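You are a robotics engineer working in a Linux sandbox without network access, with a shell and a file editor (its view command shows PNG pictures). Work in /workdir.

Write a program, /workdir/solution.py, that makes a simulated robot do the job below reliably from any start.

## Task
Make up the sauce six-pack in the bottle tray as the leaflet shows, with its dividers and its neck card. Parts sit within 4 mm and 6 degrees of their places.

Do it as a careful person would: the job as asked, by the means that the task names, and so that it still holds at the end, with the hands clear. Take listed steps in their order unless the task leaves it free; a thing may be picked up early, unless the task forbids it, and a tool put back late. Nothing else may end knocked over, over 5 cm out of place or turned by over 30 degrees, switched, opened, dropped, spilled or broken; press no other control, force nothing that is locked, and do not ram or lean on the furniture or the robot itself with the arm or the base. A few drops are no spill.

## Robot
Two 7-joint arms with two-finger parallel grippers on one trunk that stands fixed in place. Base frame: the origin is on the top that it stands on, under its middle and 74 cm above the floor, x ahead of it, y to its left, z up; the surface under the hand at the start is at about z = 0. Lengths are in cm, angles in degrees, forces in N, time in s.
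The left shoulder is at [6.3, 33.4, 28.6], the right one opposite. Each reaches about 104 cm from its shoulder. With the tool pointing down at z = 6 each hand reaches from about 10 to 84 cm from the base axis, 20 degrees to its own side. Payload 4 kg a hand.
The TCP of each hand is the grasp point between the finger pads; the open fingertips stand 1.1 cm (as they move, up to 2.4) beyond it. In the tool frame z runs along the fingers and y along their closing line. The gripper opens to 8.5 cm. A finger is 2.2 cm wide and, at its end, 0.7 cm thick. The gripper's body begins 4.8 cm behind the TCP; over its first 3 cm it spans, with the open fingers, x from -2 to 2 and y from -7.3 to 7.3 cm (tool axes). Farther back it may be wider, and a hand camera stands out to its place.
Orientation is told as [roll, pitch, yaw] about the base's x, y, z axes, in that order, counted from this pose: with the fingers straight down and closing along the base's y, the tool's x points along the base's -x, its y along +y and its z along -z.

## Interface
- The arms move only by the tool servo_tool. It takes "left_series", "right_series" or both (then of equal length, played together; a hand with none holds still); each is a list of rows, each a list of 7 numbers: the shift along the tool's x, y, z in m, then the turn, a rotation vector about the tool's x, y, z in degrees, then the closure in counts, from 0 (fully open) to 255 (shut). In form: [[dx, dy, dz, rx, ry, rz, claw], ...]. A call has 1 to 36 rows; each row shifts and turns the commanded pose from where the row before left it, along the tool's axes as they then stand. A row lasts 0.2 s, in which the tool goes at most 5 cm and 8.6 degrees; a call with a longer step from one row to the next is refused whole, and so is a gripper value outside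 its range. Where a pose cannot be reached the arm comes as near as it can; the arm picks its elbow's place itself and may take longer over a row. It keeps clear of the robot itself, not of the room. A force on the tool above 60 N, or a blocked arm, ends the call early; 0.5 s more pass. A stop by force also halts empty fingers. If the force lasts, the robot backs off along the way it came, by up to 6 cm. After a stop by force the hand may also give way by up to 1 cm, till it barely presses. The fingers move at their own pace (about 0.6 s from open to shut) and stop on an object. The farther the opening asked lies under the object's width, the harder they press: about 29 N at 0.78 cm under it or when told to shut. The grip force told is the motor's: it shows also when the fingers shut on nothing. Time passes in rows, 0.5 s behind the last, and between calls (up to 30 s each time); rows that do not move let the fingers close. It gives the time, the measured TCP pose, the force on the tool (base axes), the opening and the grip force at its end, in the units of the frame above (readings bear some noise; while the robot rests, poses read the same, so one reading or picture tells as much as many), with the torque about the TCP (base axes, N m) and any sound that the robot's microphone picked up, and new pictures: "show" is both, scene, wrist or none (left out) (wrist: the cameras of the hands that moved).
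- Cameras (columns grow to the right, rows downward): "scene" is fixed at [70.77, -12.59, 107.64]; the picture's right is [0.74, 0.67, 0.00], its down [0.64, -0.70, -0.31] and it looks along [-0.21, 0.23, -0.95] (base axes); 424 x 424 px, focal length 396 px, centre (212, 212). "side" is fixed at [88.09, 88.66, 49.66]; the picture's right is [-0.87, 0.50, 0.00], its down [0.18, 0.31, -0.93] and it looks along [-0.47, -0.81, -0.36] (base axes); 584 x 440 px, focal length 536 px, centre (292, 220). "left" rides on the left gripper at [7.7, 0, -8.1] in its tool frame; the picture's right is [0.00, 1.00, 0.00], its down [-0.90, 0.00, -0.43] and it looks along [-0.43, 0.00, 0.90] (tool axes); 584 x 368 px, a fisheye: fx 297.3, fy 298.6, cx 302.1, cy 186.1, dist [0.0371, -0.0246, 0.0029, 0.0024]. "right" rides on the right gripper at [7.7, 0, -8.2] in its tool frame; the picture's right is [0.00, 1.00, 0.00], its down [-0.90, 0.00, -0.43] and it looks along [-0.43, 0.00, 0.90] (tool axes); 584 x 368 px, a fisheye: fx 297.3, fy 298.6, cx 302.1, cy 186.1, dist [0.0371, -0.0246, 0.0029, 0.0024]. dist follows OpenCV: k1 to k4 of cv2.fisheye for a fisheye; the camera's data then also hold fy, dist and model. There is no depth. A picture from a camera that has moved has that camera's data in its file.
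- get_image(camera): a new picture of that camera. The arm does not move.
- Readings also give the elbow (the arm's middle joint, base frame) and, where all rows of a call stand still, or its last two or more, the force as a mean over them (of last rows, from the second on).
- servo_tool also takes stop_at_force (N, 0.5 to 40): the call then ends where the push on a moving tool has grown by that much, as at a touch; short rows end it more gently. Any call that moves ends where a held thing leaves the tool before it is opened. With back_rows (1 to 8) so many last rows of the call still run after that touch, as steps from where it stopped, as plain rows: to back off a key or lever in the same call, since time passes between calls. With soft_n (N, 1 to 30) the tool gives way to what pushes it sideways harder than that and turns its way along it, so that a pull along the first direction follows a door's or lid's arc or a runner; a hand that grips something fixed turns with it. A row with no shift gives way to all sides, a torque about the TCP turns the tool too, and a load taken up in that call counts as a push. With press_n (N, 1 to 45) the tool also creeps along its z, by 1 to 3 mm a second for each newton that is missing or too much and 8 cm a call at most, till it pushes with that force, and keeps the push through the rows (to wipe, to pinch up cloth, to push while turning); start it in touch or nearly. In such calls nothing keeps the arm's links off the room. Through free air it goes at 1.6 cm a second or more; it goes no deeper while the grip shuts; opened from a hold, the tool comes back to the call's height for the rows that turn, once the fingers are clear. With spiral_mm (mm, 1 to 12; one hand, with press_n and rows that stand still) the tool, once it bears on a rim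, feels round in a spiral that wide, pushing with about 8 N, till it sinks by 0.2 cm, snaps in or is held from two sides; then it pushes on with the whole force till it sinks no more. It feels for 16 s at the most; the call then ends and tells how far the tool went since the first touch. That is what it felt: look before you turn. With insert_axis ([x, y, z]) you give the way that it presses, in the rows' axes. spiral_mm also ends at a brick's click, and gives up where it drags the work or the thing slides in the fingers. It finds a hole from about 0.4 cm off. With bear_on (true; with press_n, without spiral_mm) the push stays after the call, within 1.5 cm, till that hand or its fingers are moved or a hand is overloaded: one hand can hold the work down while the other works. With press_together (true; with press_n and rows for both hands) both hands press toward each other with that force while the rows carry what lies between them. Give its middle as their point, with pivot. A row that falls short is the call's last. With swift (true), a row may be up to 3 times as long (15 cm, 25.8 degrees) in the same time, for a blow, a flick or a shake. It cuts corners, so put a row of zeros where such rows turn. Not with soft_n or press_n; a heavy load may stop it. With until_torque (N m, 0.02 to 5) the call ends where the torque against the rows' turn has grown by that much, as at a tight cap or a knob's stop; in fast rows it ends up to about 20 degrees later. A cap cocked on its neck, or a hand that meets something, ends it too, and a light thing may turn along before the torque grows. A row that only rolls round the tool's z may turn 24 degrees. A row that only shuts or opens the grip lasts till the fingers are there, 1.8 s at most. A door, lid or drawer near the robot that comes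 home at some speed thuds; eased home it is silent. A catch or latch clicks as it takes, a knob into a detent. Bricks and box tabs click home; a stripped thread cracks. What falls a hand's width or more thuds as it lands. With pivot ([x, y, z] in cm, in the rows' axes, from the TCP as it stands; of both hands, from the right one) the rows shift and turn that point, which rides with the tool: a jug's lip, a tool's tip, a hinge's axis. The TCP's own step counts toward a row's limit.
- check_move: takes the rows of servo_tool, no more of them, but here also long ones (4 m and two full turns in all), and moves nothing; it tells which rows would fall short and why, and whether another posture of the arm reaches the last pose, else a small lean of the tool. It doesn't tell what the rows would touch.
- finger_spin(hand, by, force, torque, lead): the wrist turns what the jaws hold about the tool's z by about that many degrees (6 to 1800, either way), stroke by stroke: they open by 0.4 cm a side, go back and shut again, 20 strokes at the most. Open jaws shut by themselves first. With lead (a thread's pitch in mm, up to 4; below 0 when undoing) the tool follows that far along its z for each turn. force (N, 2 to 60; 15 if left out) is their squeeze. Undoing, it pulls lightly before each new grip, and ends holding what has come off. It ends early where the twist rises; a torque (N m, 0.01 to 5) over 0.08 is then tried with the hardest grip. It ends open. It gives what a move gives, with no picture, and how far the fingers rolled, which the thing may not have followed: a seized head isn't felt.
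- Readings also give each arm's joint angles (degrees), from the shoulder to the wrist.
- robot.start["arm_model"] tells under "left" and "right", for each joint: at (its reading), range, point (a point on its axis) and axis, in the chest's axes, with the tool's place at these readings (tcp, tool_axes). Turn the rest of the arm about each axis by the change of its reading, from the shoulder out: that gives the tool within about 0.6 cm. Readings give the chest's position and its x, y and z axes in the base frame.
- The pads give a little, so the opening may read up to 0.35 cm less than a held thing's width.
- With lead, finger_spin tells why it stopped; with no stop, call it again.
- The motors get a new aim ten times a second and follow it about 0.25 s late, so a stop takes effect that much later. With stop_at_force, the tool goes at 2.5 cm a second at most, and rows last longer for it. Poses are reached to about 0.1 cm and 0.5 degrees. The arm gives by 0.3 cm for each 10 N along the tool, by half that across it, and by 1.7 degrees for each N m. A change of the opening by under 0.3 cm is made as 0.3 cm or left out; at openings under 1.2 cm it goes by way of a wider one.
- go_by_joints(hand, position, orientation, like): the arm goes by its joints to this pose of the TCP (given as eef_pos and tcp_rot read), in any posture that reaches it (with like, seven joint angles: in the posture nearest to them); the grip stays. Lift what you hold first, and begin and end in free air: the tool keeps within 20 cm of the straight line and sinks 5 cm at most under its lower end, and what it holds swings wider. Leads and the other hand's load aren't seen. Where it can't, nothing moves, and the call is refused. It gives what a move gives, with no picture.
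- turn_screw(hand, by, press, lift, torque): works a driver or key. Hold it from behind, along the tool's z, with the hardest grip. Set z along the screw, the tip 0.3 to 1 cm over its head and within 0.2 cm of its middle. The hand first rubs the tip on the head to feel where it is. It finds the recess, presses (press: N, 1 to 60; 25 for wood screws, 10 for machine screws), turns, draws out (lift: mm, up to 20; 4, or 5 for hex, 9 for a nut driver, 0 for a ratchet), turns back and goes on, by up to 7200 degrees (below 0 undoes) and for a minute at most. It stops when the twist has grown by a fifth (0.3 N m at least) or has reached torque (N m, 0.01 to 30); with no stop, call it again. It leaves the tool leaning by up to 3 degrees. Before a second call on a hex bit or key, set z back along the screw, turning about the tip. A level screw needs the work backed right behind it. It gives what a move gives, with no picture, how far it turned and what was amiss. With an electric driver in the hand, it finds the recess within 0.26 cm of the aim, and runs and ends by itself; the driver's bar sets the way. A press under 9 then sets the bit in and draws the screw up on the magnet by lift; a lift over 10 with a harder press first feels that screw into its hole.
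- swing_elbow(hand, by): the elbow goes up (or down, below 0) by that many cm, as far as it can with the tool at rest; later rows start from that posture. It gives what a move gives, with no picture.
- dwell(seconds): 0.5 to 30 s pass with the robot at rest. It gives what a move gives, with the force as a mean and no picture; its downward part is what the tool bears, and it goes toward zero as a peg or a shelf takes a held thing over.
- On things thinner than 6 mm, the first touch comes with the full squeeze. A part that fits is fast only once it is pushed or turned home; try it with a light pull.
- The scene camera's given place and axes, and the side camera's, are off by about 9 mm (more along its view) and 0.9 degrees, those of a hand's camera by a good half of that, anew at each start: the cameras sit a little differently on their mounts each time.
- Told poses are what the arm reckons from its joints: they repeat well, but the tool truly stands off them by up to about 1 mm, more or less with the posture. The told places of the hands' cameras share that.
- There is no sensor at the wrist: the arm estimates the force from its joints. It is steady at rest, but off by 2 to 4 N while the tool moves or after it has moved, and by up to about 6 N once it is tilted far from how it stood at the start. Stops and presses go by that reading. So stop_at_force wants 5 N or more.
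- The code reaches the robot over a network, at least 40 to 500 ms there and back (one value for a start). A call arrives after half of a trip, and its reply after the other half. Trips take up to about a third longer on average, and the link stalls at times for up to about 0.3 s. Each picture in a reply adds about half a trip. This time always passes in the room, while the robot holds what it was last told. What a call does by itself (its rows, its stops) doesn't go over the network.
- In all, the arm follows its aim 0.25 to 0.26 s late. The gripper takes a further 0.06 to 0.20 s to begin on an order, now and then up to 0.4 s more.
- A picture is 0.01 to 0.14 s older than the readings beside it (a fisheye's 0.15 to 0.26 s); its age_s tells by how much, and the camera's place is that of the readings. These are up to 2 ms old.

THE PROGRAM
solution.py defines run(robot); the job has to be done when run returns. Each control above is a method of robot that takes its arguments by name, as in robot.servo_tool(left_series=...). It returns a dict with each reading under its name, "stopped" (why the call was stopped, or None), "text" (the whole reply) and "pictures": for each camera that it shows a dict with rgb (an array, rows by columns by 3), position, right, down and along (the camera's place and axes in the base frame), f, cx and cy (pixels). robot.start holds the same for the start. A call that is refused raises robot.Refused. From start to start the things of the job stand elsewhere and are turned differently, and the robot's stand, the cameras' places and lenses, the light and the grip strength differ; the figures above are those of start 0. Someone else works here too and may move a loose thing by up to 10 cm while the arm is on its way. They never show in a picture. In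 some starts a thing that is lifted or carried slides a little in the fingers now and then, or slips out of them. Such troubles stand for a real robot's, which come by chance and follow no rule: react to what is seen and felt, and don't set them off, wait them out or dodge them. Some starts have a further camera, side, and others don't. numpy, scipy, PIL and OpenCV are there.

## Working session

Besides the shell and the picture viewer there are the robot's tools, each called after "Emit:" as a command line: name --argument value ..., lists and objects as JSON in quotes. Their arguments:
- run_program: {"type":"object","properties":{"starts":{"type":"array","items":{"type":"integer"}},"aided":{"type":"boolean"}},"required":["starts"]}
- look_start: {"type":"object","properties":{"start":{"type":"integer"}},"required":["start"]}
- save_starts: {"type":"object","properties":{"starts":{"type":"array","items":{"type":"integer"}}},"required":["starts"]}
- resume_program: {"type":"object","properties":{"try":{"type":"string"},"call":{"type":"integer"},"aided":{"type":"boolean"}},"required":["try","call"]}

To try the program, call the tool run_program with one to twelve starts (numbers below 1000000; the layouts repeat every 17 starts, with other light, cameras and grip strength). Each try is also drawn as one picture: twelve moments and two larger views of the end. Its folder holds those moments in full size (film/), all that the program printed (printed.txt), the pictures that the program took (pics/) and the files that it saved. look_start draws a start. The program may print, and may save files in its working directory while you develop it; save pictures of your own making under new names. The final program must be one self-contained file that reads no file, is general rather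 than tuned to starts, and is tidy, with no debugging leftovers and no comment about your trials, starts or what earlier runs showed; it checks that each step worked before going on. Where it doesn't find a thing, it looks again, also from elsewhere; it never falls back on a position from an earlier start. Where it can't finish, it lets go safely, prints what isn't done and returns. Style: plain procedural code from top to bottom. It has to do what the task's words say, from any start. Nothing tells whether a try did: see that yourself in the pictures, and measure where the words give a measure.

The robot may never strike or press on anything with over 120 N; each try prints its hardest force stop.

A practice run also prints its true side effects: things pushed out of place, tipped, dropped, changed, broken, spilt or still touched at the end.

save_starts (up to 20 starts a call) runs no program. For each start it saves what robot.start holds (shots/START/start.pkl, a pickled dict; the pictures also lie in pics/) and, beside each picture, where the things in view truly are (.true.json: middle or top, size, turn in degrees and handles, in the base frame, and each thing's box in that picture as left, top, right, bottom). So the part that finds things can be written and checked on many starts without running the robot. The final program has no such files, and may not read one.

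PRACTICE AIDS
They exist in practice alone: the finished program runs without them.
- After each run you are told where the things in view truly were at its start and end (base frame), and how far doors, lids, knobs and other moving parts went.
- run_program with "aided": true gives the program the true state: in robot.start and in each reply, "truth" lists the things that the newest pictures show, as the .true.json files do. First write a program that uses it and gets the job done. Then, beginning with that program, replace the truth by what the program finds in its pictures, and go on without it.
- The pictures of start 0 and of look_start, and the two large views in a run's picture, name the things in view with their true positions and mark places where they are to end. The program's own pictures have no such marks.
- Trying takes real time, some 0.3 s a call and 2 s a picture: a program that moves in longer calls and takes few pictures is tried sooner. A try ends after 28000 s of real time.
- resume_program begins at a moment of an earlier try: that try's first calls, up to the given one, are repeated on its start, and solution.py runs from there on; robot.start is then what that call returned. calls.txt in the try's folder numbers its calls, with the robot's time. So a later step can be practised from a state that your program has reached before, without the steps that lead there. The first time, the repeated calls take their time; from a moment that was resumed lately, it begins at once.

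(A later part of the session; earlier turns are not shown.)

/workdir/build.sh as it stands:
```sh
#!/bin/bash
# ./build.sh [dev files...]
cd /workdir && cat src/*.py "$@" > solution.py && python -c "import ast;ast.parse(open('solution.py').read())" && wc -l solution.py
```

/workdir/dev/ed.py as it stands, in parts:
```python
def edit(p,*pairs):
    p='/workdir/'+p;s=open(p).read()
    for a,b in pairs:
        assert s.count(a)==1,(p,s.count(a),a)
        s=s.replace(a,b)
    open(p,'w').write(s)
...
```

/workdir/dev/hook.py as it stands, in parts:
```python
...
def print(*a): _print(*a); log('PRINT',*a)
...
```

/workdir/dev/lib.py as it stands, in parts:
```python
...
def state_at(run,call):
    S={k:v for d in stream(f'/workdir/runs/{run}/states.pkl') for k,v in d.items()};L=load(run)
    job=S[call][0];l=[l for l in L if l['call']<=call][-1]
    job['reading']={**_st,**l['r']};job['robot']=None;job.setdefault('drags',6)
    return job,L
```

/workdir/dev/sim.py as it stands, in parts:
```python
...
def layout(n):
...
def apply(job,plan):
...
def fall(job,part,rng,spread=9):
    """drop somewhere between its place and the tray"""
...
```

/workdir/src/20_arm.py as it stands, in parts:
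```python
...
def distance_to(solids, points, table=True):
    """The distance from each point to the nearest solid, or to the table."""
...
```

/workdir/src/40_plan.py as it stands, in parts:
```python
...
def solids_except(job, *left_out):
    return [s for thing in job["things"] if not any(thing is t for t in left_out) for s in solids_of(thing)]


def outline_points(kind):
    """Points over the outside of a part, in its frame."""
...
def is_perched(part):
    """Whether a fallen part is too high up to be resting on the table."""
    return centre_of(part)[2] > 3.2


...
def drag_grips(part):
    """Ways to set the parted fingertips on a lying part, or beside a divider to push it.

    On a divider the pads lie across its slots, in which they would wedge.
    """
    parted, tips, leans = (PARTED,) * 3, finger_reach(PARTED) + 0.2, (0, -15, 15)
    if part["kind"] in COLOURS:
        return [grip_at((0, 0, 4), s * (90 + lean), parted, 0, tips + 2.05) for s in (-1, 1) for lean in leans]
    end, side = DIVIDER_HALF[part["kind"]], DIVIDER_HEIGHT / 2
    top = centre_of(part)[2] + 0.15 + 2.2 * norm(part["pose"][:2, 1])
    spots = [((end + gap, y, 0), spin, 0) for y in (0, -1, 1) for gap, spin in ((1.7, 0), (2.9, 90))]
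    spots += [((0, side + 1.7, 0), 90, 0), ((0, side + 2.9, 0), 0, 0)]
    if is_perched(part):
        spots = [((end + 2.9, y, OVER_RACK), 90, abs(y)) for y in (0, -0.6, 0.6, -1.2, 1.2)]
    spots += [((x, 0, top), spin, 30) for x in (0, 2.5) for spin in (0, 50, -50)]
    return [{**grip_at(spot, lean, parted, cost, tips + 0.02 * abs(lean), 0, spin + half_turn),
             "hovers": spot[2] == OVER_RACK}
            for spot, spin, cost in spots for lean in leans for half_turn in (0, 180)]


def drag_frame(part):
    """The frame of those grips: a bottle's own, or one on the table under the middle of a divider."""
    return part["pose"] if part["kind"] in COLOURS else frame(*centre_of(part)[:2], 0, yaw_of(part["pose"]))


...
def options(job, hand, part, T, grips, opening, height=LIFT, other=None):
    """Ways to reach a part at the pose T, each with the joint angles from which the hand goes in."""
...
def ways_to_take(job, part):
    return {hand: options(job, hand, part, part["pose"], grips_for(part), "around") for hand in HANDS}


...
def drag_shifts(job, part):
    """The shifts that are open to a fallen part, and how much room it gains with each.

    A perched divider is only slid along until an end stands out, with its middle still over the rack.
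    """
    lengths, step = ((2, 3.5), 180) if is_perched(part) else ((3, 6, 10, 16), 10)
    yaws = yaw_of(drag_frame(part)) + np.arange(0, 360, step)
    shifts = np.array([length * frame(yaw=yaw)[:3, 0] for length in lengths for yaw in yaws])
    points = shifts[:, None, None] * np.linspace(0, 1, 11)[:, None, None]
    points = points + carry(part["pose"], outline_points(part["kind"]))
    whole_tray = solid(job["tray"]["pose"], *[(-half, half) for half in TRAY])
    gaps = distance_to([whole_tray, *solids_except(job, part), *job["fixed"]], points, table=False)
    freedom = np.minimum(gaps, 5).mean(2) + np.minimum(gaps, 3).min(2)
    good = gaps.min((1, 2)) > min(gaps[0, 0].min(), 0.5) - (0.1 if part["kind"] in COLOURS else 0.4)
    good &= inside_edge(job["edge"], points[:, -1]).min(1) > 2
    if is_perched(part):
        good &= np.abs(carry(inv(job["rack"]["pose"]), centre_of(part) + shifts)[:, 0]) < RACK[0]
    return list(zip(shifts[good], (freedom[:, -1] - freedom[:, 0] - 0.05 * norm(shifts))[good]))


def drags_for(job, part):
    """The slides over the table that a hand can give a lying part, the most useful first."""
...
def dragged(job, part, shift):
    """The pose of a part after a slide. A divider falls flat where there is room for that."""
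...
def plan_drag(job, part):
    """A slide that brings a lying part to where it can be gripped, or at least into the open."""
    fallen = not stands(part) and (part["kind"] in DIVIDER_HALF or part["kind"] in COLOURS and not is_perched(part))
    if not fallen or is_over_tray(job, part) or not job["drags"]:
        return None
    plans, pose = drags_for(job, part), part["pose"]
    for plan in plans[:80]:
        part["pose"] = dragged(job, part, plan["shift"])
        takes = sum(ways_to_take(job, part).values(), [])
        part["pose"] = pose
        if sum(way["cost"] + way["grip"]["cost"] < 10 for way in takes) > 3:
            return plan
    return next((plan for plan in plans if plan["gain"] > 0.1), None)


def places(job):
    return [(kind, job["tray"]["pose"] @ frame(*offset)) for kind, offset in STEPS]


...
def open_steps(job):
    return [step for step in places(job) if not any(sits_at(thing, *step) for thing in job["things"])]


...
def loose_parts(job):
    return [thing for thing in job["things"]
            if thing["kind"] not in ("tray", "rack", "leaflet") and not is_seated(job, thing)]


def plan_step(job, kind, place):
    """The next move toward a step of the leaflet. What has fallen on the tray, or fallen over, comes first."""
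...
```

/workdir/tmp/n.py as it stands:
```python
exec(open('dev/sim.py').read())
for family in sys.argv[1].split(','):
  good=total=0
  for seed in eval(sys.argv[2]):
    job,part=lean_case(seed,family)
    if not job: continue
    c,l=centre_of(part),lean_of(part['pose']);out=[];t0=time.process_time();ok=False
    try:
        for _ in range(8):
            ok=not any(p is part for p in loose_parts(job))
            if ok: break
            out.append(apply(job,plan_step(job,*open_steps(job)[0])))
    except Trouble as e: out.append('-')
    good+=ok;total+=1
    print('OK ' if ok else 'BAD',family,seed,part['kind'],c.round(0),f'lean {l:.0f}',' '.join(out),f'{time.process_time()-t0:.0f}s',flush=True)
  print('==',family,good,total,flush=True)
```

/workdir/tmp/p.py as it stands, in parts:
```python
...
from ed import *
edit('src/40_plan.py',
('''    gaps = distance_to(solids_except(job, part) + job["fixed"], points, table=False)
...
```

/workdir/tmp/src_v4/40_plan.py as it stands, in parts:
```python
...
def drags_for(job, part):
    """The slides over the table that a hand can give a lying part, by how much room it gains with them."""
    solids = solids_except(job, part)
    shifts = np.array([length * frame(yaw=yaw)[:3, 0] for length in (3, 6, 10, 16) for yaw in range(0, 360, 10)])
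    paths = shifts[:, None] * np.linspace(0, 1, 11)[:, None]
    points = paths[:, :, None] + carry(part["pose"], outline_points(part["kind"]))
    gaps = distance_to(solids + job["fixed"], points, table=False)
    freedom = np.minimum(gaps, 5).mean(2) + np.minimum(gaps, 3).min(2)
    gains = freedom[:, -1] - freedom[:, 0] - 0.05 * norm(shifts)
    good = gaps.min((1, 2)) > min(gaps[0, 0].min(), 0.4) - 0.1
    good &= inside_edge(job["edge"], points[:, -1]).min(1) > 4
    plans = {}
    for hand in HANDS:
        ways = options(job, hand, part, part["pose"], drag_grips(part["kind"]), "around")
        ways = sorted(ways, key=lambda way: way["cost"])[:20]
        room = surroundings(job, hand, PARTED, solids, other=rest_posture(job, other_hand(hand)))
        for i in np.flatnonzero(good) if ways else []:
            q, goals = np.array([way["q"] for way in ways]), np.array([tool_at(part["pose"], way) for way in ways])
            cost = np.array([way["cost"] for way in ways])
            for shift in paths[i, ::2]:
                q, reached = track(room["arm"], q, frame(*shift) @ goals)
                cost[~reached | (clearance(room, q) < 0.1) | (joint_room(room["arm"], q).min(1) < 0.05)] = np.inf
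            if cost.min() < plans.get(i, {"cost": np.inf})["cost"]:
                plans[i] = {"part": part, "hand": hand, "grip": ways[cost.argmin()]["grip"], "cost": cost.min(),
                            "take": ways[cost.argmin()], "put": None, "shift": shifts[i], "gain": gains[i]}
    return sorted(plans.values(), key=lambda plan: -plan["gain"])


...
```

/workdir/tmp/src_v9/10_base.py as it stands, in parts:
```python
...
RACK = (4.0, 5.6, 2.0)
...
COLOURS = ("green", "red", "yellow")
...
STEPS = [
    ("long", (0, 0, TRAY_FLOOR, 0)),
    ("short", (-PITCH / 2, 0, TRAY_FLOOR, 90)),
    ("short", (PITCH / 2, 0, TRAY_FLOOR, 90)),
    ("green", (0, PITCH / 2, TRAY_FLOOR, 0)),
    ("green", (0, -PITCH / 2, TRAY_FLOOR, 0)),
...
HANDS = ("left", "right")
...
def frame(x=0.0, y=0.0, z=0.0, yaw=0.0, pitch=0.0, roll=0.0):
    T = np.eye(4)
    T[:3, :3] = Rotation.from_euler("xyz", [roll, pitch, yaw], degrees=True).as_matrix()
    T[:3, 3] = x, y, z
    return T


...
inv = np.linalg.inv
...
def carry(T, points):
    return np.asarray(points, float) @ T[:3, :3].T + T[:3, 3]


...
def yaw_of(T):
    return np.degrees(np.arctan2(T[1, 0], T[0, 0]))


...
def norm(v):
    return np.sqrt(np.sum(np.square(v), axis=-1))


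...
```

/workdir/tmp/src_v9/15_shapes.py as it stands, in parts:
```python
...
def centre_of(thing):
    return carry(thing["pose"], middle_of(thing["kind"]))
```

```bash
cd /workdir && cp -r src tmp/src_v9b && cat > tmp/ed1.py <<'E'
import sys;sys.path.insert(0,'dev')
from ed import edit
edit('src/40_plan.py',
("""    A perched divider is only slid along until an end stands out, with its middle still over the rack.
""","""    A perched divider is only slid along until an end stands out, for choice with its middle still over the rack.
"""),
("""    if is_perched(part):
        good &= np.abs(carry(inv(job["rack"]["pose"]), centre_of(part) + shifts)[:, 0]) < RACK[0]
    return list(zip(shifts[good], (freedom[:, -1] - freedom[:, 0] - 0.05 * norm(shifts))[good]))
""","""    gains = freedom[:, -1] - freedom[:, 0] - 0.05 * norm(shifts)
    if is_perched(part):
        gains -= 5 * (np.abs(carry(inv(job["rack"]["pose"]), centre_of(part) + shifts)[:, 0]) > RACK[0])
    return list(zip(shifts[good], gains[good]))
"""),
('''    """A slide that brings a lying part to where it can be gripped, or at least into the open."""
''','''    """A slide that brings a lying part to where it can be gripped, or at least into the open.

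    On the table a part lags behind the fingers, so a slide is preferred of which a share will do.
    """
'''),
("""    for plan in plans[:80]:
        part["pose"] = dragged(job, part, plan["shift"])
""","""    for share, plan in itertools.product((1,) if is_perched(part) else (0.6, 1), plans[:80]):
        part["pose"] = dragged(job, part, share * plan["shift"])
"""))
E
python tmp/ed1.py && cat > tmp/r5.py <<'E'
exec(open('dev/sim.py').read())
import sim_patch
E
cat > tmp/r5.py <<'E'
exec(open('dev/sim.py').read())
for run,c in (('031_start646',140),('031_start646',182),('031_start651',300),('031_start651',384),('031_start651',504)):
    job,L=state_at(run,c);job['drags']=10;out=[];t0=time.process_time()
    for t in job['things']: t['lost']=False
    n=len(open_steps(job))
    try:
        for _ in range(8):
            plan=plan_step(job,*open_steps(job)[0])
            if not plan['put'] and not plan['grip'].get('hovers'): plan['shift']=plan['shift']*.65
            out.append(apply(job,plan))
            if len(open_steps(job))<n: break
    except Trouble as e: out.append(str(e))
    print(run,c,out,round(time.process_time()-t0))
E
OMP_NUM_THREADS=1 python tmp/r5.py
```

```text
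031_start646 140 ['rPUSH[0. 3.]', 'l21(5.8,7.2)>r9(0.3,2.6)'] 4
031_start646 182 ['rPUSH[0. 3.]', 'l21(5.8,7.2)>r8(0.3,2.6)'] 3
031_start651 300 ['rRUB[-3.  3.]', 'no arm can bring the short divider to its place'] 6
031_start651 384 ['lRUB[-0.  2.]', 'l13(5.8,7.2)>r10(0.3,2.6)'] 10
031_start651 504 ['lDRAG[2. 0.]', 'l15(5.8,7.2)>r10(0.3,2.6)'] 8
```

```bash
cd /workdir && sed -i 's/else (0.6, 1), plans\[:80\]):/else (0.6, 1), plans):/' src/40_plan.py && OMP_NUM_THREADS=1 python tmp/r5.py; cat > tmp/f2.py <<'E'
exec(open('dev/sim.py').read())
kinds=sys.argv[1].split(',')
for seed in (eval(sys.argv[2])):
    rng=np.random.default_rng(seed);n=seed%17;job=layout(n)
    if len(job['things'])<13: continue
    k=rng.choice([i for i,(kind,_) in enumerate(STEPS) if kind in kinds])
    for kind,place in places(job)[:k]:
        [p for p in loose_parts(job) if p['kind']==kind][0]['pose']=place
    kind,place=places(job)[k];part=[p for p in loose_parts(job) if p['kind']==kind][0]
    fall(job,part,rng,9 if kind in COLOURS else 5);c=centre_of(part);out=[];t0=time.process_time();ok=False
    try:
        for _ in range(14):
            ok=not any(p is part for p in loose_parts(job))
            if ok: break
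            plan=plan_step(job,*open_steps(job)[0])
            if not plan['put'] and not plan['grip'].get('hovers'): plan['shift']=plan['shift']*.7
            out.append(apply(job,plan))
    except Trouble as e: out.append(str(e))
    print('OK ' if ok else 'BAD',seed,kind,c[:2].round(0),' '.join(out),f'{time.process_time()-t0:.0f}s',flush=True)
E
(OMP_NUM_THREADS=1 timeout 560 python tmp/f2.py long,short 'range(0,60,2)' > tmp/f2a.txt &  OMP_NUM_THREADS=1 timeout 560 python tmp/f2.py long,short 'range(1,60,2)' > tmp/f2b.txt; wait); cat tmp/f2a.txt tmp/f2b.txt | grep -c OK; cat tmp/f2a.txt tmp/f2b.txt | grep 'BAD\|DRAG\|RUB' | cut -c1-200
```

```text
031_start646 140 ['rPUSH[0. 3.]', 'l21(5.8,7.2)>r9(0.3,2.6)'] 4
031_start646 182 ['rPUSH[0. 3.]', 'l21(5.8,7.2)>r8(0.3,2.6)'] 3
031_start651 300 ['rRUB[-3.  3.]', 'no arm can bring the short divider to its place'] 6
031_start651 384 ['lRUB[-0.  2.]', 'l13(5.8,7.2)>r10(0.3,2.6)'] 10
031_start651 504 ['lDRAG[2. 0.]', 'l15(5.8,7.2)>r10(0.3,2.6)'] 8
55
OK  4 short [ 14. -23.] lDRAG[-5.  5.] l12(5.8,7.2)>r9(0.3,2.6) 5s
OK  12 short [19. 40.] l4(0.3,2.6) lRUB[11.  0.] l12(5.8,7.2)>r10(0.3,2.6) 8s
OK  22 short [26. 58.] lRUB[-0.  4.] l12(5.8,7.2)>r10(0.3,2.6) 7s
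BAD 24 short [16. 41.] l4(0.3,2.6) rRUB[2. 0.] no arm can bring the short divider to its place 5s
OK  32 short [24. 58.] lDRAG[-10.   5.] l12(5.8,7.2)>r10(0.3,2.6) 15s
OK  36 short [25. 58.] l5(0.3,2.6) lDRAG[7. 2.] l12(5.8,7.2)>r10(0.3,2.6) 9s
BAD 46 short [16. 50.] l4(0.3,2.6) lRUB[0. 2.] lDRAG[-1. -4.] lDRAG[-0. -2.] no arm can bring the short divider to its place 10s
OK  50 short [25. 40.] rRUB[2. 0.] l13(5.8,7.2)>r10(0.3,2.6) 7s
OK  5 short [25. 40.] rRUB[ 2. -1.] l14(5.8,7.2)>r10(0.3,2.6) 3s
OK  7 short [27. 42.] rRUB[ 2. -1.] l14(5.8,7.2)>r9(0.3,2.6) 12s
OK  15 short [23. 40.] rRUB[4. 0.] l13(5.8,7.2)>r10(0.3,2.6) 7s
OK  19 short [27. 43.] l5(0.3,2.6) rRUB[ 4. -1.] l12(5.8,7.2)>r10(0.3,2.6) 5s
OK  25 short [ 43. -29.] r3(0.3,2.6) rDRAG[ 7. -1.] r12(5.8,7.2)>l10(0.3,2.6) 5s
OK  41 short [21. 41.] l4(0.3,2.6) rRUB[ 7. -2.] l13(5.8,7.2)>r10(0.3,2.6) 7s
OK  51 short [ 43. -10.] l3(0.3,2.6) rDRAG[-2. -1.] l11(5.8,7.2)>r9(0.3,2.6) 4s
```

```bash
cd /workdir && cat tmp/f2a.txt tmp/f2b.txt | wc -l; cat > tmp/r6.py <<'E'
exec(open('dev/sim.py').read())
job,L=state_at('031_start651',300);job['drags']=10
part=[p for p in loose_parts(job) if p['kind']=='short'][0]
plan=plan_step(job,*open_steps(job)[0]);print(plan['shift'],plan['gain']);plan['shift']=plan['shift']*.65;apply(job,plan)
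print(centre_of(part),yaw_of(part['pose']))
sh=drag_shifts(job,part);print(len(sh),[(s[:2].round(0).tolist(),round(g,1)) for s,g in sh][:40])
for h in HANDS:
    w=options(job,h,part,drag_frame(part),drag_grips(part),'around');print(h,len(w))
print([(p['hand'],p['shift'][:2].round(0).tolist(),round(p['gain'],1)) for p in drags_for(job,part)])
# map of where a flat short can be taken
pose=part['pose'];c=centre_of(part)
for y in range(64,36,-2):
    row=''
    for x in range(0,32,2):
        part['pose']=frame(x-c[0],y-c[1])@pose
        if distance_to(solids_except(job,part)+job['fixed'],carry(part['pose'],outline_points('short')),table=False).min()<0: row+=' ## ';continue
        t=ways_to_take(job,part);d={h:options(job,h,part,drag_frame(part),drag_grips(part),'around') for h in HANDS}
        row+=''.join((h[0].upper() if t[h] else h[0] if d[h] else '.') for h in HANDS).center(4)
    print(y,row)
E
OMP_NUM_THREADS=1 python tmp/r6.py
```

```text
57
[-3.91  4.55  0.  ] 3.592753480186547
[13.44 45.1   0.15] -89.35793426380481
56 [([0.0, -3.0], np.float64(-2.8)), ([1.0, -3.0], np.float64(-2.4)), ([1.0, -3.0], np.float64(-2.0)), ([2.0, -3.0], np.float64(-1.8)), ([2.0, -2.0], np.float64(-2.3)), ([2.0, -2.0], np.float64(-2.7)), ([3.0, -1.0], np.float64(-3.0)), ([3.0, -1.0], np.float64(-3.3)), ([3.0, 1.0], np.float64(-3.4)), ([3.0, 2.0], np.float64(-3.1)), ([2.0, 2.0], np.float64(-2.8)), ([2.0, 2.0], np.float64(-2.2)), ([1.0, 3.0], np.float64(-1.6)), ([1.0, 3.0], np.float64(-0.9)), ([0.0, 3.0], np.float64(-0.2)), ([-0.0, 3.0], np.float64(0.4)), ([-1.0, 3.0], np.float64(0.6)), ([-1.0, 3.0], np.float64(0.7)), ([-2.0, 3.0], np.float64(0.9)), ([-2.0, 2.0], np.float64(0.9)), ([-2.0, 2.0], np.float64(0.9)), ([-3.0, 1.0], np.float64(0.5)), ([-3.0, 1.0], np.float64(-0.1)), ([-3.0, 0.0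], np.float64(-0.7)), ([-3.0, -0.0], np.float64(-1.3)), ([-3.0, -1.0], np.float64(-2.0)), ([-3.0, -1.0], np.float64(-2.5)), ([2.0, 6.0], np.float64(-2.8)), ([1.0, 6.0], np.float64(-1.1)), ([-0.0, 6.0], np.float64(0.3)), ([-1.0, 6.0], np.float64(0.6)), ([-2.0, 6.0], np.float64(0.9)), ([-3.0, 5.0], np.float64(0.9)), ([-4.0, 5.0], np.float64(0.9)), ([-5.0, 4.0], np.float64(0.8)), ([-5.0, 3.0], np.float64(0.8)), ([-6.0, 2.0], np.float64(0.6)), ([-6.0, 1.0], np.float64(-0.7)), ([-6.0, -0.0], np.float64(-2.0)), ([2.0, 10.0], np.float64(-2.0))]
left 88
right 3
[('left', [1.0, -3.0], np.float64(-2.0)), ('left', [1.0, -3.0], np.float64(-2.4)), ('right', [2.0, -3.0], np.float64(-1.8)), ('left', [0.0, -3.0], np.float64(-2.8)), ('right', [1.0, -3.0], np.float64(-2.0)), ('right', [2.0, -2.0], np.float64(-2.3)), ('right', [2.0, -2.0], np.float64(-2.7)), ('right', [3.0, -1.0], np.float64(-3.0)), ('right', [3.0, -1.0], np.float64(-3.3)), ('right', [3.0, 1.0], np.float64(-3.4))]
64  L.  L.  L.  L.  L.  L.  L.  L.  L.  L.  L.  L.  L.  L.  L.  L. 
62  L.  L.  L.  L.  L.  L.  L.  L.  L.  L.  L.  L.  L.  L.  L.  L. 
60  L.  L.  L.  L.  L.  L.  L.  L.  L.  L.  L.  L.  L.  L.  L.  ## 
58  L.  L.  L.  L.  L.  L.  L.  L.  L.  ##  ##  ##  ##  ##  ##  ## 
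56  L.  L.  L.  L.  L.  L.  L.  L.  L.  ##  ##  ##  ##  ##  ##  ## 
54  L.  L.  L.  L.  L.  L.  L.  L.  L.  ##  ##  ##  ##  ##  ##  ## 
52  l.  l.  l.  l.  l.  l.  l.  l.  L.  ##  ##  ##  ##  ##  ##  ## 
50  l.  l.  l.  l.  l.  l.  l.  l.  l.  ##  ##  ##  ##  ##  ##  ## 
48  l.  l.  l.  l.  l.  l.  l.  l.  l.  ##  ##  ##  ##  ##  ##  ## 
46  l.  l.  l.  l.  l.  l.  l.  lr  l.  ##  ##  ##  ##  ##  ##  ## 
44  ##  ##  ##  ##  ##  ##  l.  lr  lr  ##  ##  ##  ##  ##  ##  ## 
42  ##  ##  ##  ##  ##  ##  ##  lr  lr  ##  ##  ##  ##  ##  ##  ## 
40  ##  ##  ##  ##  ##  ##  ##  ##  ##  ##  ##  ##  ##  ##  ##  ## 
38  ##  ##  ##  ##  ##  ##  ##  ##  ##  ##  ##  ##  ##  ##  ##  ## 
```

```bash
cd /workdir && sed -i 's/    spots += \[((x, 0, top), spin, 30) for x in (0, 2.5) for spin in (0, 50, -50)\]/    spots += [((x, 0, top), spin, 30 + abs(x)) for x in (0, -3, 3) for spin in (0, 50, -50)]/' src/40_plan.py && grep -n "x, 0, top" src/40_plan.py && OMP_NUM_THREADS=1 python tmp/r5.py; OMP_NUM_THREADS=1 python tmp/f2.py long,short '(24,46,12,22,50,5,7,15,19,41)'
```

```text
131:    spots += [((x, 0, top), spin, 30 + abs(x)) for x in (0, -3, 3) for spin in (0, 50, -50)]
031_start646 140 ['rPUSH[0. 3.]', 'l21(5.8,7.2)>r9(0.3,2.6)'] 4
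031_start646 182 ['rPUSH[0. 3.]', 'l21(5.8,7.2)>r8(0.3,2.6)'] 3
031_start651 300 ['rRUB[-3.  3.]', 'lRUB[-4. 10.]', 'l14(5.8,7.2)>r10(0.3,2.6)'] 12
031_start651 384 ['lRUB[-0.  2.]', 'l13(5.8,7.2)>r10(0.3,2.6)'] 10
031_start651 504 ['lDRAG[2. 0.]', 'l15(5.8,7.2)>r10(0.3,2.6)'] 8
BAD 24 short [16. 41.] l4(0.3,2.6) rRUB[2. 0.] no arm can bring the short divider to its place 6s
BAD 46 short [16. 50.] l4(0.3,2.6) lRUB[0. 2.] lDRAG[-1. -4.] lDRAG[-0. -2.] no arm can bring the short divider to its place 11s
OK  12 short [19. 40.] l4(0.3,2.6) lRUB[11.  0.] l12(5.8,7.2)>r10(0.3,2.6) 8s
OK  22 short [26. 58.] lRUB[-0.  4.] l12(5.8,7.2)>r10(0.3,2.6) 7s
OK  50 short [25. 40.] rRUB[2. 0.] l13(5.8,7.2)>r10(0.3,2.6) 7s
OK  5 short [25. 40.] rRUB[ 2. -1.] l14(5.8,7.2)>r10(0.3,2.6) 3s
OK  7 short [27. 42.] rRUB[ 2. -1.] l14(5.8,7.2)>r9(0.3,2.6) 12s
OK  15 short [23. 40.] lRUB[4. 0.] l13(5.8,7.2)>r10(0.3,2.6) 7s
OK  19 short [27. 43.] l5(0.3,2.6) rRUB[ 4. -1.] l12(5.8,7.2)>r10(0.3,2.6) 5s
OK  41 short [21. 41.] l4(0.3,2.6) rRUB[ 7. -2.] l13(5.8,7.2)>r10(0.3,2.6) 7s
```

```bash
cd /workdir; (OMP_NUM_THREADS=1 timeout 560 python tmp/f2.py green,red,yellow 'range(0,80)' > tmp/f2a.txt &  OMP_NUM_THREADS=1 timeout 560 python tmp/n.py neighbour,racktop,rackside 'range(0,17)' > tmp/f2b.txt; wait); grep -c OK tmp/f2a.txt;  grep 'BAD\|DRAG\|RUB' tmp/f2a.txt | cut -c1-160; grep 'BAD\|==' tmp/f2b.txt | cut -c1-160
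```

```text
30
OK  6 red [27. -7.] r2(2.6,5.0) lDRAG[-1. -2.] r13(4.6,7.0)^ r2(2.6,5.0) 51s
OK  23 green [ 6. 16.] l1(2.6,5.0) rDRAG[ 4. -1.] r16(4.6,7.0)^ r2(2.6,5.0) 66s
== neighbour 17 17
== racktop 17 17
== rackside 17 17
```

```bash
cd /workdir && cp -r src tmp/src_v10 && ./build.sh dev/hook.py dev/inject3.py
```

```text
2246 solution.py
```

Emit:
run_program --starts '[660,661,662,663,664,665,666,667,668,669,670,671]' --aided true

```text
start 660: the program ran to its end; ended at 1296 s after 515 calls; force stops 0; side effects: none; picture: runs/032_start660/film.png
truly, at the start (base frame, cm): long divider middle [11.0, 0.0, 3.5], turned 90.0 degrees; short divider middle [19.0, 0.0, 3.5], turned 90.0 degrees; short divider middle [15.0, 0.0, 3.5], turned 90.0 degrees; red sauce bottle middle [18.6, 41.1, 6.5], turned -23.0 degrees; red sauce bottle middle [9.8, 20.6, 6.5], turned -121.0 degrees; green sauce bottle middle [-5.3, 56.7, 6.5], turned 102.0 degrees; green sauce bottle middle [34.7, 27.3, 6.5], turned -62.0 degrees; yellow sauce bottle middle [5.0, 53.8, 6.5], turned 81.0 degrees; yellow sauce bottle middle [16.0, 67.7, 6.5], turned -120.0 degrees; neck card middle [30.4, 2.9, 3.2], turned -14.0 degrees; bottle tray middle [20.0, 25.0, 2.6], turned 90.0 degrees
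truly, at the end (base frame, cm): long divider middle [20.0, 24.9, 3.2], turned 90.0 degrees; short divider middle [20.0, 22.3, 3.2], turned 0.0 degrees; short divider middle [19.9, 27.6, 3.2], turned 0.0 degrees; red sauce bottle middle [17.3, 30.3, 6.7], turned -21.0 degrees; red sauce bottle middle [22.7, 19.7, 6.7], turned -85.0 degrees; green sauce bottle middle [22.6, 25.0, 6.7], turned 56.0 degrees; green sauce bottle middle [17.3, 25.1, 6.7], turned -33.0 degrees; yellow sauce bottle middle [22.7, 30.4, 6.7], turned 79.0 degrees; yellow sauce bottle middle [17.3, 19.6, 6.7], turned -159.0 degrees; neck card middle [20.1, 25.0, 12.5], turned 90.0 degrees
Trouble: INJECT 55.
Trouble: INJECT 109.
Trouble: INJECT 172.
Trouble: INJECT 303.
The six-pack is made up.
t 1295.5 calls 515 cpu 120 MB 254

start 661: the program ran to its end; ended at 1201 s after 522 calls; force stops 0; side effects: none; picture: runs/032_start661/film.png
truly, at the start (base frame, cm): long divider middle [29.0, 50.0, 3.5], turned -90.0 degrees; short divider middle [21.0, 50.0, 3.5], turned -90.0 degrees; short divider middle [25.0, 50.0, 3.5], turned -90.0 degrees; red sauce bottle middle [17.3, -1.0, 6.5], turned 74.0 degrees; red sauce bottle middle [20.3, 8.8, 6.5], turned -90.0 degrees; green sauce bottle middle [27.3, 7.3, 6.5], turned 88.0 degrees; green sauce bottle middle [8.8, 14.3, 6.5], turned 78.0 degrees; yellow sauce bottle middle [35.1, 0.0, 6.5], turned -32.0 degrees; yellow sauce bottle middle [20.4, -9.9, 6.5], turned 20.0 degrees; neck card middle [8.7, 47.9, 3.2], turned 96.0 degrees; six-pack leaflet middle [46.9, 32.8, 13.3], turned -94.0 degrees; bottle tray middle [20.0, 25.0, 2.6], turned -90.0 degrees
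truly, at the end (base frame, cm): short divider middle [20.0, 22.5, 3.2], turned 0.0 degrees; short divider middle [19.9, 27.8, 3.2], turned -180.0 degrees; red sauce bottle middle [22.7, 19.8, 6.7], turned -85.0 degrees; red sauce bottle middle [17.5, 30.5, 6.7], turned -118.0 degrees; green sauce bottle middle [17.3, 25.0, 6.7], turned 70.0 degrees; green sauce bottle middle [22.6, 25.0, 6.7], turned 107.0 degrees; yellow sauce bottle middle [17.3, 19.7, 6.7], turned -32.0 degrees; yellow sauce bottle middle [22.7, 30.4, 6.7], turned -169.0 degrees; neck card middle [20.0, 25.0, 12.5], turned -90.0 degrees
Trouble: INJECT 57.
Trouble: INJECT 131.
Trouble: the green bottle is not in the hand.
Trouble: INJECT 261.
Trouble: INJECT 342.
Trouble: INJECT 482.
The six-pack is made up.
t 1200.9 calls 522 cpu 148 MB 255

start 662: the program ran to its end; ended at 1341 s after 641 calls; force stops 0; side effects: none; picture: runs/032_start662/film.png
truly, at the start (base frame, cm): long divider middle [29.0, 50.0, 3.5], turned -90.0 degrees; short divider middle [21.0, 50.0, 3.5], turned -90.0 degrees; short divider middle [25.0, 50.0, 3.5], turned -90.0 degrees; red sauce bottle middle [34.5, 2.0, 6.5], turned -74.0 degrees; red sauce bottle middle [16.3, 7.9, 6.5], turned -44.0 degrees; green sauce bottle middle [21.3, -14.9, 6.5], turned 36.0 degrees; green sauce bottle middle [27.0, 2.0, 6.5], turned 104.0 degrees; yellow sauce bottle middle [31.6, 20.7, 6.5], turned -118.0 degrees; yellow sauce bottle middle [22.0, -6.3, 6.5], turned -95.0 degrees; neck card middle [9.6, 49.7, 3.2], turned -77.0 degrees; six-pack leaflet middle [49.1, 30.9, 13.3], turned -84.0 degrees; bottle tray middle [20.0, 25.0, 2.6], turned -90.0 degrees
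truly, at the end (base frame, cm): long divider middle [19.9, 24.9, 3.2], turned -90.0 degrees; short divider middle [19.9, 27.6, 3.2], turned 180.0 degrees; short divider middle [20.0, 22.2, 3.2], turned 180.0 degrees; red sauce bottle middle [17.3, 30.3, 6.7], turned 127.0 degrees; red sauce bottle middle [22.7, 19.7, 6.7], turned -74.0 degrees; green sauce bottle middle [22.6, 25.1, 6.7], turned -130.0 degrees; green sauce bottle middle [17.3, 25.0, 6.7], turned 51.0 degrees; yellow sauce bottle middle [17.3, 19.7, 6.7], turned 131.0 degrees; yellow sauce bottle middle [22.7, 30.4, 6.7], turned -135.0 degrees; neck card middle [20.0, 25.0, 12.5], turned 90.0 degrees
Trouble: INJECT 54.
Trouble: INJECT 126.
Trouble: INJECT 194.
Trouble: INJECT 263.
Trouble: INJECT 350.
Trouble: INJECT 431.
Trouble: INJECT 601.
The six-pack is made up.
t 1340.9 calls 641 cpu 220 MB 254

start 663: the program ran to its end; ended at 1003 s after 495 calls; force stops 0; side effects: none; picture: runs/032_start663/film.png
truly, at the start (base frame, cm): long divider middle [31.0, -20.0, 3.5], turned 90.0 degrees; short divider middle [39.0, -20.0, 3.5], turned 90.0 degrees; short divider middle [35.0, -20.0, 3.5], turned 90.0 degrees; red sauce bottle middle [41.4, 20.8, 6.5], turned -20.0 degrees; red sauce bottle middle [58.2, 26.0, 6.5], turned -12.0 degrees; green sauce bottle middle [26.8, 43.4, 6.5], turned -167.0 degrees; green sauce bottle middle [33.4, 29.6, 6.5], turned 26.0 degrees; yellow sauce bottle middle [56.0, -2.1, 6.5], turned 148.0 degrees; yellow sauce bottle middle [48.3, 37.5, 6.5], turned -34.0 degrees; neck card middle [52.5, -20.0, 3.2], turned -161.0 degrees; bottle tray middle [40.0, 5.0, 2.6], turned 90.0 degrees; six-pack leaflet middle [18.2, 1.0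, 13.3], turned 92.0 degrees
truly, at the end (base frame, cm): long divider middle [40.0, 5.0, 3.2], turned 90.0 degrees; short divider middle [40.0, 2.3, 3.2], turned 180.0 degrees; short divider middle [40.0, 7.7, 3.2], turned 0.0 degrees; red sauce bottle middle [37.3, 10.3, 6.7], turned -22.0 degrees; red sauce bottle middle [42.7, -0.4, 6.7], turned -118.0 degrees; green sauce bottle middle [37.4, 5.0, 6.7], turned 157.0 degrees; green sauce bottle middle [42.5, 5.0, 6.7], turned 82.0 degrees; yellow sauce bottle middle [37.3, -0.5, 6.7], turned 149.0 degrees; yellow sauce bottle middle [42.7, 10.3, 6.7], turned -34.0 degrees; neck card middle [40.0, 5.0, 12.5], turned -90.0 degrees
Trouble: INJECT 53.
Trouble: INJECT 103.
Trouble: INJECT 154.
Trouble: INJECT 214.
Trouble: INJECT 340.
Trouble: INJECT 456.
The six-pack is made up.
t 1003.4 calls 495 cpu 146 MB 253

start 664: the program ran to its end; ended at 3800 s after 1602 calls; force stops 0; side effects: none; picture: runs/032_start664/film.png
truly, at the start (base frame, cm): long divider middle [21.9, -0.7, 3.5], turned 45.0 degrees; short divider middle [27.6, -6.4, 3.5], turned 45.0 degrees; short divider middle [24.7, -3.5, 3.5], turned 45.0 degrees; red sauce bottle middle [63.6, 48.1, 6.5], turned -82.0 degrees; red sauce bottle middle [52.7, 1.5, 6.5], turned -107.0 degrees; green sauce bottle middle [53.1, 29.5, 6.5], turned 155.0 degrees; green sauce bottle middle [62.0, 18.8, 6.5], turned -171.0 degrees; yellow sauce bottle middle [69.4, 9.1, 6.5], turned -23.0 degrees; yellow sauce bottle middle [71.3, 21.3, 6.5], turned -3.0 degrees; neck card middle [34.5, -15.8, 3.2], turned 132.0 degrees; bottle tray middle [46.0, 10.6, 2.6], turned 45.0 degrees; six-pack leaflet middle [23.0, 24.2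, 13.3], turned 41.0 degrees
truly, at the end (base frame, cm): long divider middle [21.9, -0.7, 3.5], turned 45.0 degrees; short divider middle [27.6, -6.4, 3.5], turned 45.0 degrees; short divider middle [24.7, -3.5, 3.5], turned 45.0 degrees; red sauce bottle middle [63.6, 48.1, 6.5], turned -82.0 degrees; red sauce bottle middle [52.7, 1.5, 6.5], turned -107.0 degrees; green sauce bottle middle [53.1, 29.5, 6.5], turned 155.0 degrees; green sauce bottle middle [62.0, 18.8, 6.5], turned -171.0 degrees; yellow sauce bottle middle [69.4, 9.1, 6.5], turned -23.0 degrees; yellow sauce bottle middle [71.3, 21.3, 6.5], turned -3.0 degrees; neck card middle [34.5, -15.8, 3.2], turned 132.0 degrees
Not in place: long divider, short divider, short divider, green bottle, green bottle, red bottle, red bottle, yellow bottle, yellow bottle, neck card.
t 3799.7 calls 1602 cpu 1021 MB 254

start 665: the program ran to its end; ended at 1125 s after 542 calls; force stops 0; side effects: none; picture: runs/032_start665/film.png
truly, at the start (base frame, cm): long divider middle [29.0, 50.0, 3.5], turned -90.0 degrees; short divider middle [21.0, 50.0, 3.5], turned -90.0 degrees; short divider middle [25.0, 50.0, 3.5], turned -90.0 degrees; red sauce bottle middle [10.3, 20.7, 6.5], turned -161.0 degrees; red sauce bottle middle [11.2, 13.1, 6.5], turned -94.0 degrees; green sauce bottle middle [4.2, -16.7, 6.5], turned -152.0 degrees; green sauce bottle middle [25.0, -6.8, 6.5], turned 123.0 degrees; yellow sauce bottle middle [35.9, 27.1, 6.5], turned 62.0 degrees; yellow sauce bottle middle [29.4, 9.4, 6.5], turned 43.0 degrees; neck card middle [6.9, 48.5, 3.2], turned -99.0 degrees; six-pack leaflet middle [51.2, 20.9, 13.3], turned -92.0 degrees; bottle tray middle [20.0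, 25.0, 2.6], turned -90.0 degrees
truly, at the end (base frame, cm): long divider middle [20.0, 25.0, 3.2], turned 90.0 degrees; short divider middle [20.1, 22.2, 3.2], turned -180.0 degrees; short divider middle [19.9, 27.6, 3.2], turned 0.0 degrees; red sauce bottle middle [17.3, 30.3, 6.7], turned -160.0 degrees; red sauce bottle middle [22.6, 19.8, 6.7], turned 6.0 degrees; green sauce bottle middle [22.5, 25.1, 6.7], turned 117.0 degrees; green sauce bottle middle [17.3, 25.1, 6.7], turned 85.0 degrees; yellow sauce bottle middle [22.6, 30.3, 6.7], turned 81.0 degrees; yellow sauce bottle middle [17.4, 19.7, 6.7], turned 52.0 degrees; neck card middle [20.0, 25.1, 12.5], turned 90.0 degrees
Trouble: INJECT 56.
Trouble: INJECT 107.
Trouble: INJECT 137.
Trouble: INJECT 305.
Trouble: the right arm did not arrive (stopped (right hand): the held thing left the tool; the commanded pose is now the measured one).
Trouble: INJECT 458.
Trouble: the hand met something on its way to the neck card.
Trouble: the neck card is not in the hand.
The six-pack is made up.
t 1125.2 calls 542 cpu 148 MB 255

start 666: the program ran to its end; ended at 786 s after 398 calls; force stops 0; side effects: none; picture: runs/032_start666/film.png
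truly, at the start (base frame, cm): long divider middle [31.0, -20.0, 3.5], turned 90.0 degrees; short divider middle [39.0, -20.0, 3.5], turned 90.0 degrees; short divider middle [35.0, -20.0, 3.5], turned 90.0 degrees; red sauce bottle middle [44.1, 36.5, 6.5], turned -125.0 degrees; red sauce bottle middle [20.1, 29.4, 6.5], turned 93.0 degrees; green sauce bottle middle [50.7, 46.9, 6.5], turned -145.0 degrees; green sauce bottle middle [50.1, 11.7, 6.5], turned -155.0 degrees; yellow sauce bottle middle [34.9, 45.9, 6.5], turned -117.0 degrees; yellow sauce bottle middle [35.8, 20.9, 6.5], turned 126.0 degrees; neck card middle [49.9, -14.0, 3.2], turned -47.0 degrees; six-pack leaflet middle [17.1, -2.6, 13.3], turned 94.0 degrees; bottle tray middle [40.0, 5.0, 2.6], turned 90.0 degrees
truly, at the end (base frame, cm): long divider middle [39.9, 4.9, 3.2], turned 90.0 degrees; short divider middle [40.0, 2.2, 3.2], turned -180.0 degrees; short divider middle [39.8, 7.6, 3.2], turned 180.0 degrees; red sauce bottle middle [37.4, 10.3, 6.7], turned -147.0 degrees; red sauce bottle middle [42.7, -0.3, 6.7], turned 63.0 degrees; green sauce bottle middle [42.7, 4.9, 6.7], turned 133.0 degrees; green sauce bottle middle [37.4, 5.0, 6.7], turned -152.0 degrees; yellow sauce bottle middle [42.7, 10.3, 6.7], turned -117.0 degrees; yellow sauce bottle middle [37.3, -0.3, 6.7], turned 133.0 degrees; neck card middle [40.0, 5.0, 12.4], turned -90.0 degrees
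Trouble: INJECT 53.
Trouble: INJECT 122.
Trouble: INJECT 196.
Trouble: INJECT 358.
The six-pack is made up.
t 785.5 calls 398 cpu 85 MB 254

start 667: the program ran to its end; ended at 1067 s after 467 calls; force stops 0; side effects: none; picture: runs/032_start667/film.png
truly, at the start (base frame, cm): long divider middle [14.8, -7.8, 3.5], turned 45.0 degrees; short divider middle [20.5, -13.4, 3.5], turned 45.0 degrees; short divider middle [17.7, -10.6, 3.5], turned 45.0 degrees; red sauce bottle middle [51.5, 8.6, 6.5], turned 81.0 degrees; red sauce bottle middle [57.2, 34.9, 6.5], turned 108.0 degrees; green sauce bottle middle [58.3, 13.4, 6.5], turned -37.0 degrees; green sauce bottle middle [52.7, 45.5, 6.5], turned -90.0 degrees; yellow sauce bottle middle [49.5, -9.9, 6.5], turned -36.0 degrees; yellow sauce bottle middle [76.1, 15.0, 6.5], turned -109.0 degrees; neck card middle [29.4, -20.0, 3.2], turned 145.0 degrees; six-pack leaflet middle [24.0, 24.8, 13.3], turned 45.0 degrees; bottle tray middle [38.9, 3.5, 2.6], turned 45.0 degrees
truly, at the end (base frame, cm): long divider middle [38.8, 3.5, 3.2], turned -135.0 degrees; short divider middle [40.7, 5.4, 3.2], turned -45.0 degrees; short divider middle [36.9, 1.7, 3.2], turned -45.0 degrees; red sauce bottle middle [40.8, 9.1, 6.7], turned 93.0 degrees; red sauce bottle middle [37.1, -2.1, 6.7], turned -21.0 degrees; green sauce bottle middle [37.0, 5.5, 6.7], turned -67.0 degrees; green sauce bottle middle [40.8, 1.6, 6.7], turned -178.0 degrees; yellow sauce bottle middle [33.3, 1.7, 6.7], turned -86.0 degrees; yellow sauce bottle middle [44.7, 5.4, 6.7], turned -161.0 degrees; neck card middle [38.9, 3.6, 12.5], turned -135.0 degrees
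Trouble: INJECT 55.
Trouble: INJECT 243.
Trouble: INJECT 303.
Trouble: INJECT 427.
The six-pack is made up.
t 1066.3 calls 467 cpu 126 MB 255

start 668: the program ran to its end; ended at 2059 s after 948 calls; force stops 0; side effects: none; picture: runs/032_start668/film.png
truly, at the start (base frame, cm): long divider middle [29.0, 50.0, 3.5], turned -90.0 degrees; short divider middle [21.0, 50.0, 3.5], turned -90.0 degrees; short divider middle [25.0, 50.0, 3.5], turned -90.0 degrees; red sauce bottle middle [41.0, -4.1, 6.5], turned -131.0 degrees; red sauce bottle middle [25.2, -16.3, 6.5], turned -119.0 degrees; green sauce bottle middle [10.7, 11.4, 6.5], turned 173.0 degrees; green sauce bottle middle [7.9, 21.9, 6.5], turned -137.0 degrees; yellow sauce bottle middle [25.2, -8.0, 6.5], turned -39.0 degrees; yellow sauce bottle middle [27.7, 3.9, 6.5], turned -168.0 degrees; neck card middle [6.0, 46.9, 3.2], turned -13.0 degrees; six-pack leaflet middle [47.2, 37.0, 13.3], turned -76.0 degrees; bottle tray middle [20.0, 25.0, 2.6], turned -90.0 degrees
truly, at the end (base frame, cm): long divider middle [20.0, 25.0, 3.2], turned -89.0 degrees; short divider middle [19.9, 27.6, 3.2], turned -179.0 degrees; short divider middle [20.1, 22.4, 3.2], turned -179.0 degrees; red sauce bottle middle [17.3, 30.3, 6.7], turned -35.0 degrees; red sauce bottle middle [22.5, 19.9, 6.7], turned -53.0 degrees; green sauce bottle middle [17.3, 25.1, 6.7], turned -147.0 degrees; green sauce bottle middle [22.6, 25.1, 6.7], turned -38.0 degrees; yellow sauce bottle middle [22.7, 30.5, 6.7], turned -72.0 degrees; yellow sauce bottle middle [17.3, 19.8, 6.7], turned -153.0 degrees; neck card middle [20.0, 25.1, 12.5], turned 90.0 degrees
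Trouble: INJECT 54.
Trouble: INJECT 139.
Trouble: INJECT 425.
Trouble: INJECT 513.
Trouble: INJECT 608.
Trouble: INJECT 672.
Trouble: INJECT 740.
Trouble: INJECT 808.
Trouble: INJECT 908.
The six-pack is made up.
t 2059.0 calls 948 cpu 371 MB 256

start 669: the program ran to its end; ended at 904 s after 441 calls; force stops 0; side effects: none; picture: runs/032_start669/film.png
truly, at the start (base frame, cm): long divider middle [55.9, 43.1, 3.5], turned -135.0 degrees; short divider middle [50.2, 48.8, 3.5], turned -135.0 degrees; short divider middle [53.0, 46.0, 3.5], turned -135.0 degrees; red sauce bottle middle [23.3, -1.5, 6.5], turned -144.0 degrees; red sauce bottle middle [1.5, 17.0, 6.5], turned 5.0 degrees; green sauce bottle middle [9.9, 8.7, 6.5], turned -35.0 degrees; green sauce bottle middle [22.2, 17.3, 6.5], turned 41.0 degrees; yellow sauce bottle middle [36.9, 20.5, 6.5], turned 95.0 degrees; yellow sauce bottle middle [15.2, 1.1, 6.5], turned 6.0 degrees; neck card middle [27.9, 50.3, 3.2], turned -178.0 degrees; six-pack leaflet middle [50.0, 8.4, 13.3], turned -131.0 degrees; bottle tray middle [31.8, 31.8, 2.6], turned -135.0 degrees
truly, at the end (base frame, cm): long divider middle [31.9, 31.9, 3.2], turned -134.0 degrees; short divider middle [30.1, 30.0, 3.2], turned 136.0 degrees; short divider middle [33.7, 33.8, 3.2], turned 135.0 degrees; red sauce bottle middle [33.7, 37.5, 6.7], turned -67.0 degrees; red sauce bottle middle [30.0, 26.3, 6.7], turned 18.0 degrees; green sauce bottle middle [29.8, 33.8, 6.7], turned 74.0 degrees; green sauce bottle middle [33.7, 29.9, 6.7], turned -58.0 degrees; yellow sauce bottle middle [26.1, 29.9, 6.7], turned 98.0 degrees; yellow sauce bottle middle [37.4, 33.7, 6.7], turned -76.0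 degrees; neck card middle [31.7, 31.9, 12.6], turned -135.0 degrees
Trouble: INJECT 77.
Trouble: INJECT 162.
Trouble: the red bottle is not in the hand.
Trouble: INJECT 378.
Trouble: the neck card is not in the hand.
The six-pack is made up.
t 903.8 calls 441 cpu 120 MB 254

start 670: the program ran to its end; ended at 1375 s after 607 calls; force stops 0; side effects: none; picture: runs/032_start670/film.png
truly, at the start (base frame, cm): long divider middle [29.0, 50.0, 3.5], turned -90.0 degrees; short divider middle [21.0, 50.0, 3.5], turned -90.0 degrees; short divider middle [25.0, 50.0, 3.5], turned -90.0 degrees; red sauce bottle middle [5.7, 11.7, 6.5], turned 135.0 degrees; red sauce bottle middle [31.7, 21.6, 6.5], turned 45.0 degrees; green sauce bottle middle [15.4, -18.1, 6.5], turned -172.0 degrees; green sauce bottle middle [6.4, 23.7, 6.5], turned 54.0 degrees; yellow sauce bottle middle [32.7, 6.2, 6.5], turned 60.0 degrees; yellow sauce bottle middle [23.1, 5.8, 6.5], turned -71.0 degrees; neck card middle [5.9, 54.8, 3.2], turned 84.0 degrees; six-pack leaflet middle [47.7, 34.9, 13.3], turned -90.0 degrees; bottle tray middle [20.0, 25.0, 2.6], turned -90.0 degrees
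truly, at the end (base frame, cm): long divider middle [20.0, 24.9, 3.2], turned -90.0 degrees; short divider middle [20.0, 27.6, 3.2], turned -180.0 degrees; short divider middle [20.1, 22.3, 3.2], turned -180.0 degrees; red sauce bottle middle [22.6, 19.8, 6.7], turned -52.0 degrees; red sauce bottle middle [17.4, 30.3, 6.7], turned 80.0 degrees; green sauce bottle middle [17.3, 25.0, 6.7], turned -78.0 degrees; green sauce bottle middle [22.6, 25.1, 6.7], turned 113.0 degrees; yellow sauce bottle middle [17.3, 19.7, 6.7], turned 90.0 degrees; yellow sauce bottle middle [22.6, 30.4, 6.7], turned -70.0 degrees; neck card middle [20.0, 25.0, 12.5], turned -90.0 degrees
Trouble: INJECT 55.
Trouble: INJECT 145.
Trouble: INJECT 192.
Trouble: INJECT 295.
Trouble: INJECT 387.
Trouble: INJECT 544.
Trouble: the neck card is not in the hand.
The six-pack is made up.
t 1374.8 calls 607 cpu 341 MB 255

start 671: the program ran to its end; ended at 1142 s after 513 calls; force stops 0; side effects: none; picture: runs/032_start671/film.png
truly, at the start (base frame, cm): long divider middle [31.0, -40.0, 3.5], turned 90.0 degrees; short divider middle [39.0, -40.0, 3.5], turned 90.0 degrees; short divider middle [35.0, -40.0, 3.5], turned 90.0 degrees; red sauce bottle middle [56.2, -18.7, 6.5], turned 3.0 degrees; red sauce bottle middle [45.5, 13.7, 6.5], turned 108.0 degrees; green sauce bottle middle [26.6, 24.0, 6.5], turned 4.0 degrees; green sauce bottle middle [36.4, 9.6, 6.5], turned -162.0 degrees; yellow sauce bottle middle [50.9, -3.4, 6.5], turned -47.0 degrees; yellow sauce bottle middle [48.5, 30.6, 6.5], turned -54.0 degrees; neck card middle [49.2, -47.6, 3.2], turned -107.0 degrees; six-pack leaflet middle [20.1, -3.9, 13.3], turned 91.0 degrees; bottle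 tray middle [40.0, -15.0, 2.6], turned 90.0 degrees
truly, at the end (base frame, cm): long divider middle [40.0, -15.1, 3.2], turned -90.0 degrees; short divider middle [39.9, -12.4, 3.2], turned -180.0 degrees; short divider middle [40.1, -17.7, 3.2], turned -180.0 degrees; red sauce bottle middle [37.4, -9.7, 6.7], turned 105.0 degrees; red sauce bottle middle [42.6, -20.2, 6.7], turned 106.0 degrees; green sauce bottle middle [42.6, -15.0, 6.7], turned -53.0 degrees; green sauce bottle middle [37.3, -15.0, 6.7], turned 162.0 degrees; yellow sauce bottle middle [37.3, -20.4, 6.7], turned -52.0 degrees; yellow sauce bottle middle [42.7, -9.8, 6.7], turned 45.0 degrees; neck card middle [40.0, -15.0, 12.5], turned -90.0 degrees
Trouble: INJECT 53.
Trouble: INJECT 117.
Trouble: INJECT 230.
Trouble: INJECT 293.
Trouble: INJECT 362.
Trouble: INJECT 473.
The six-pack is made up.
t 1141.9 calls 513 cpu 115 MB 255
```

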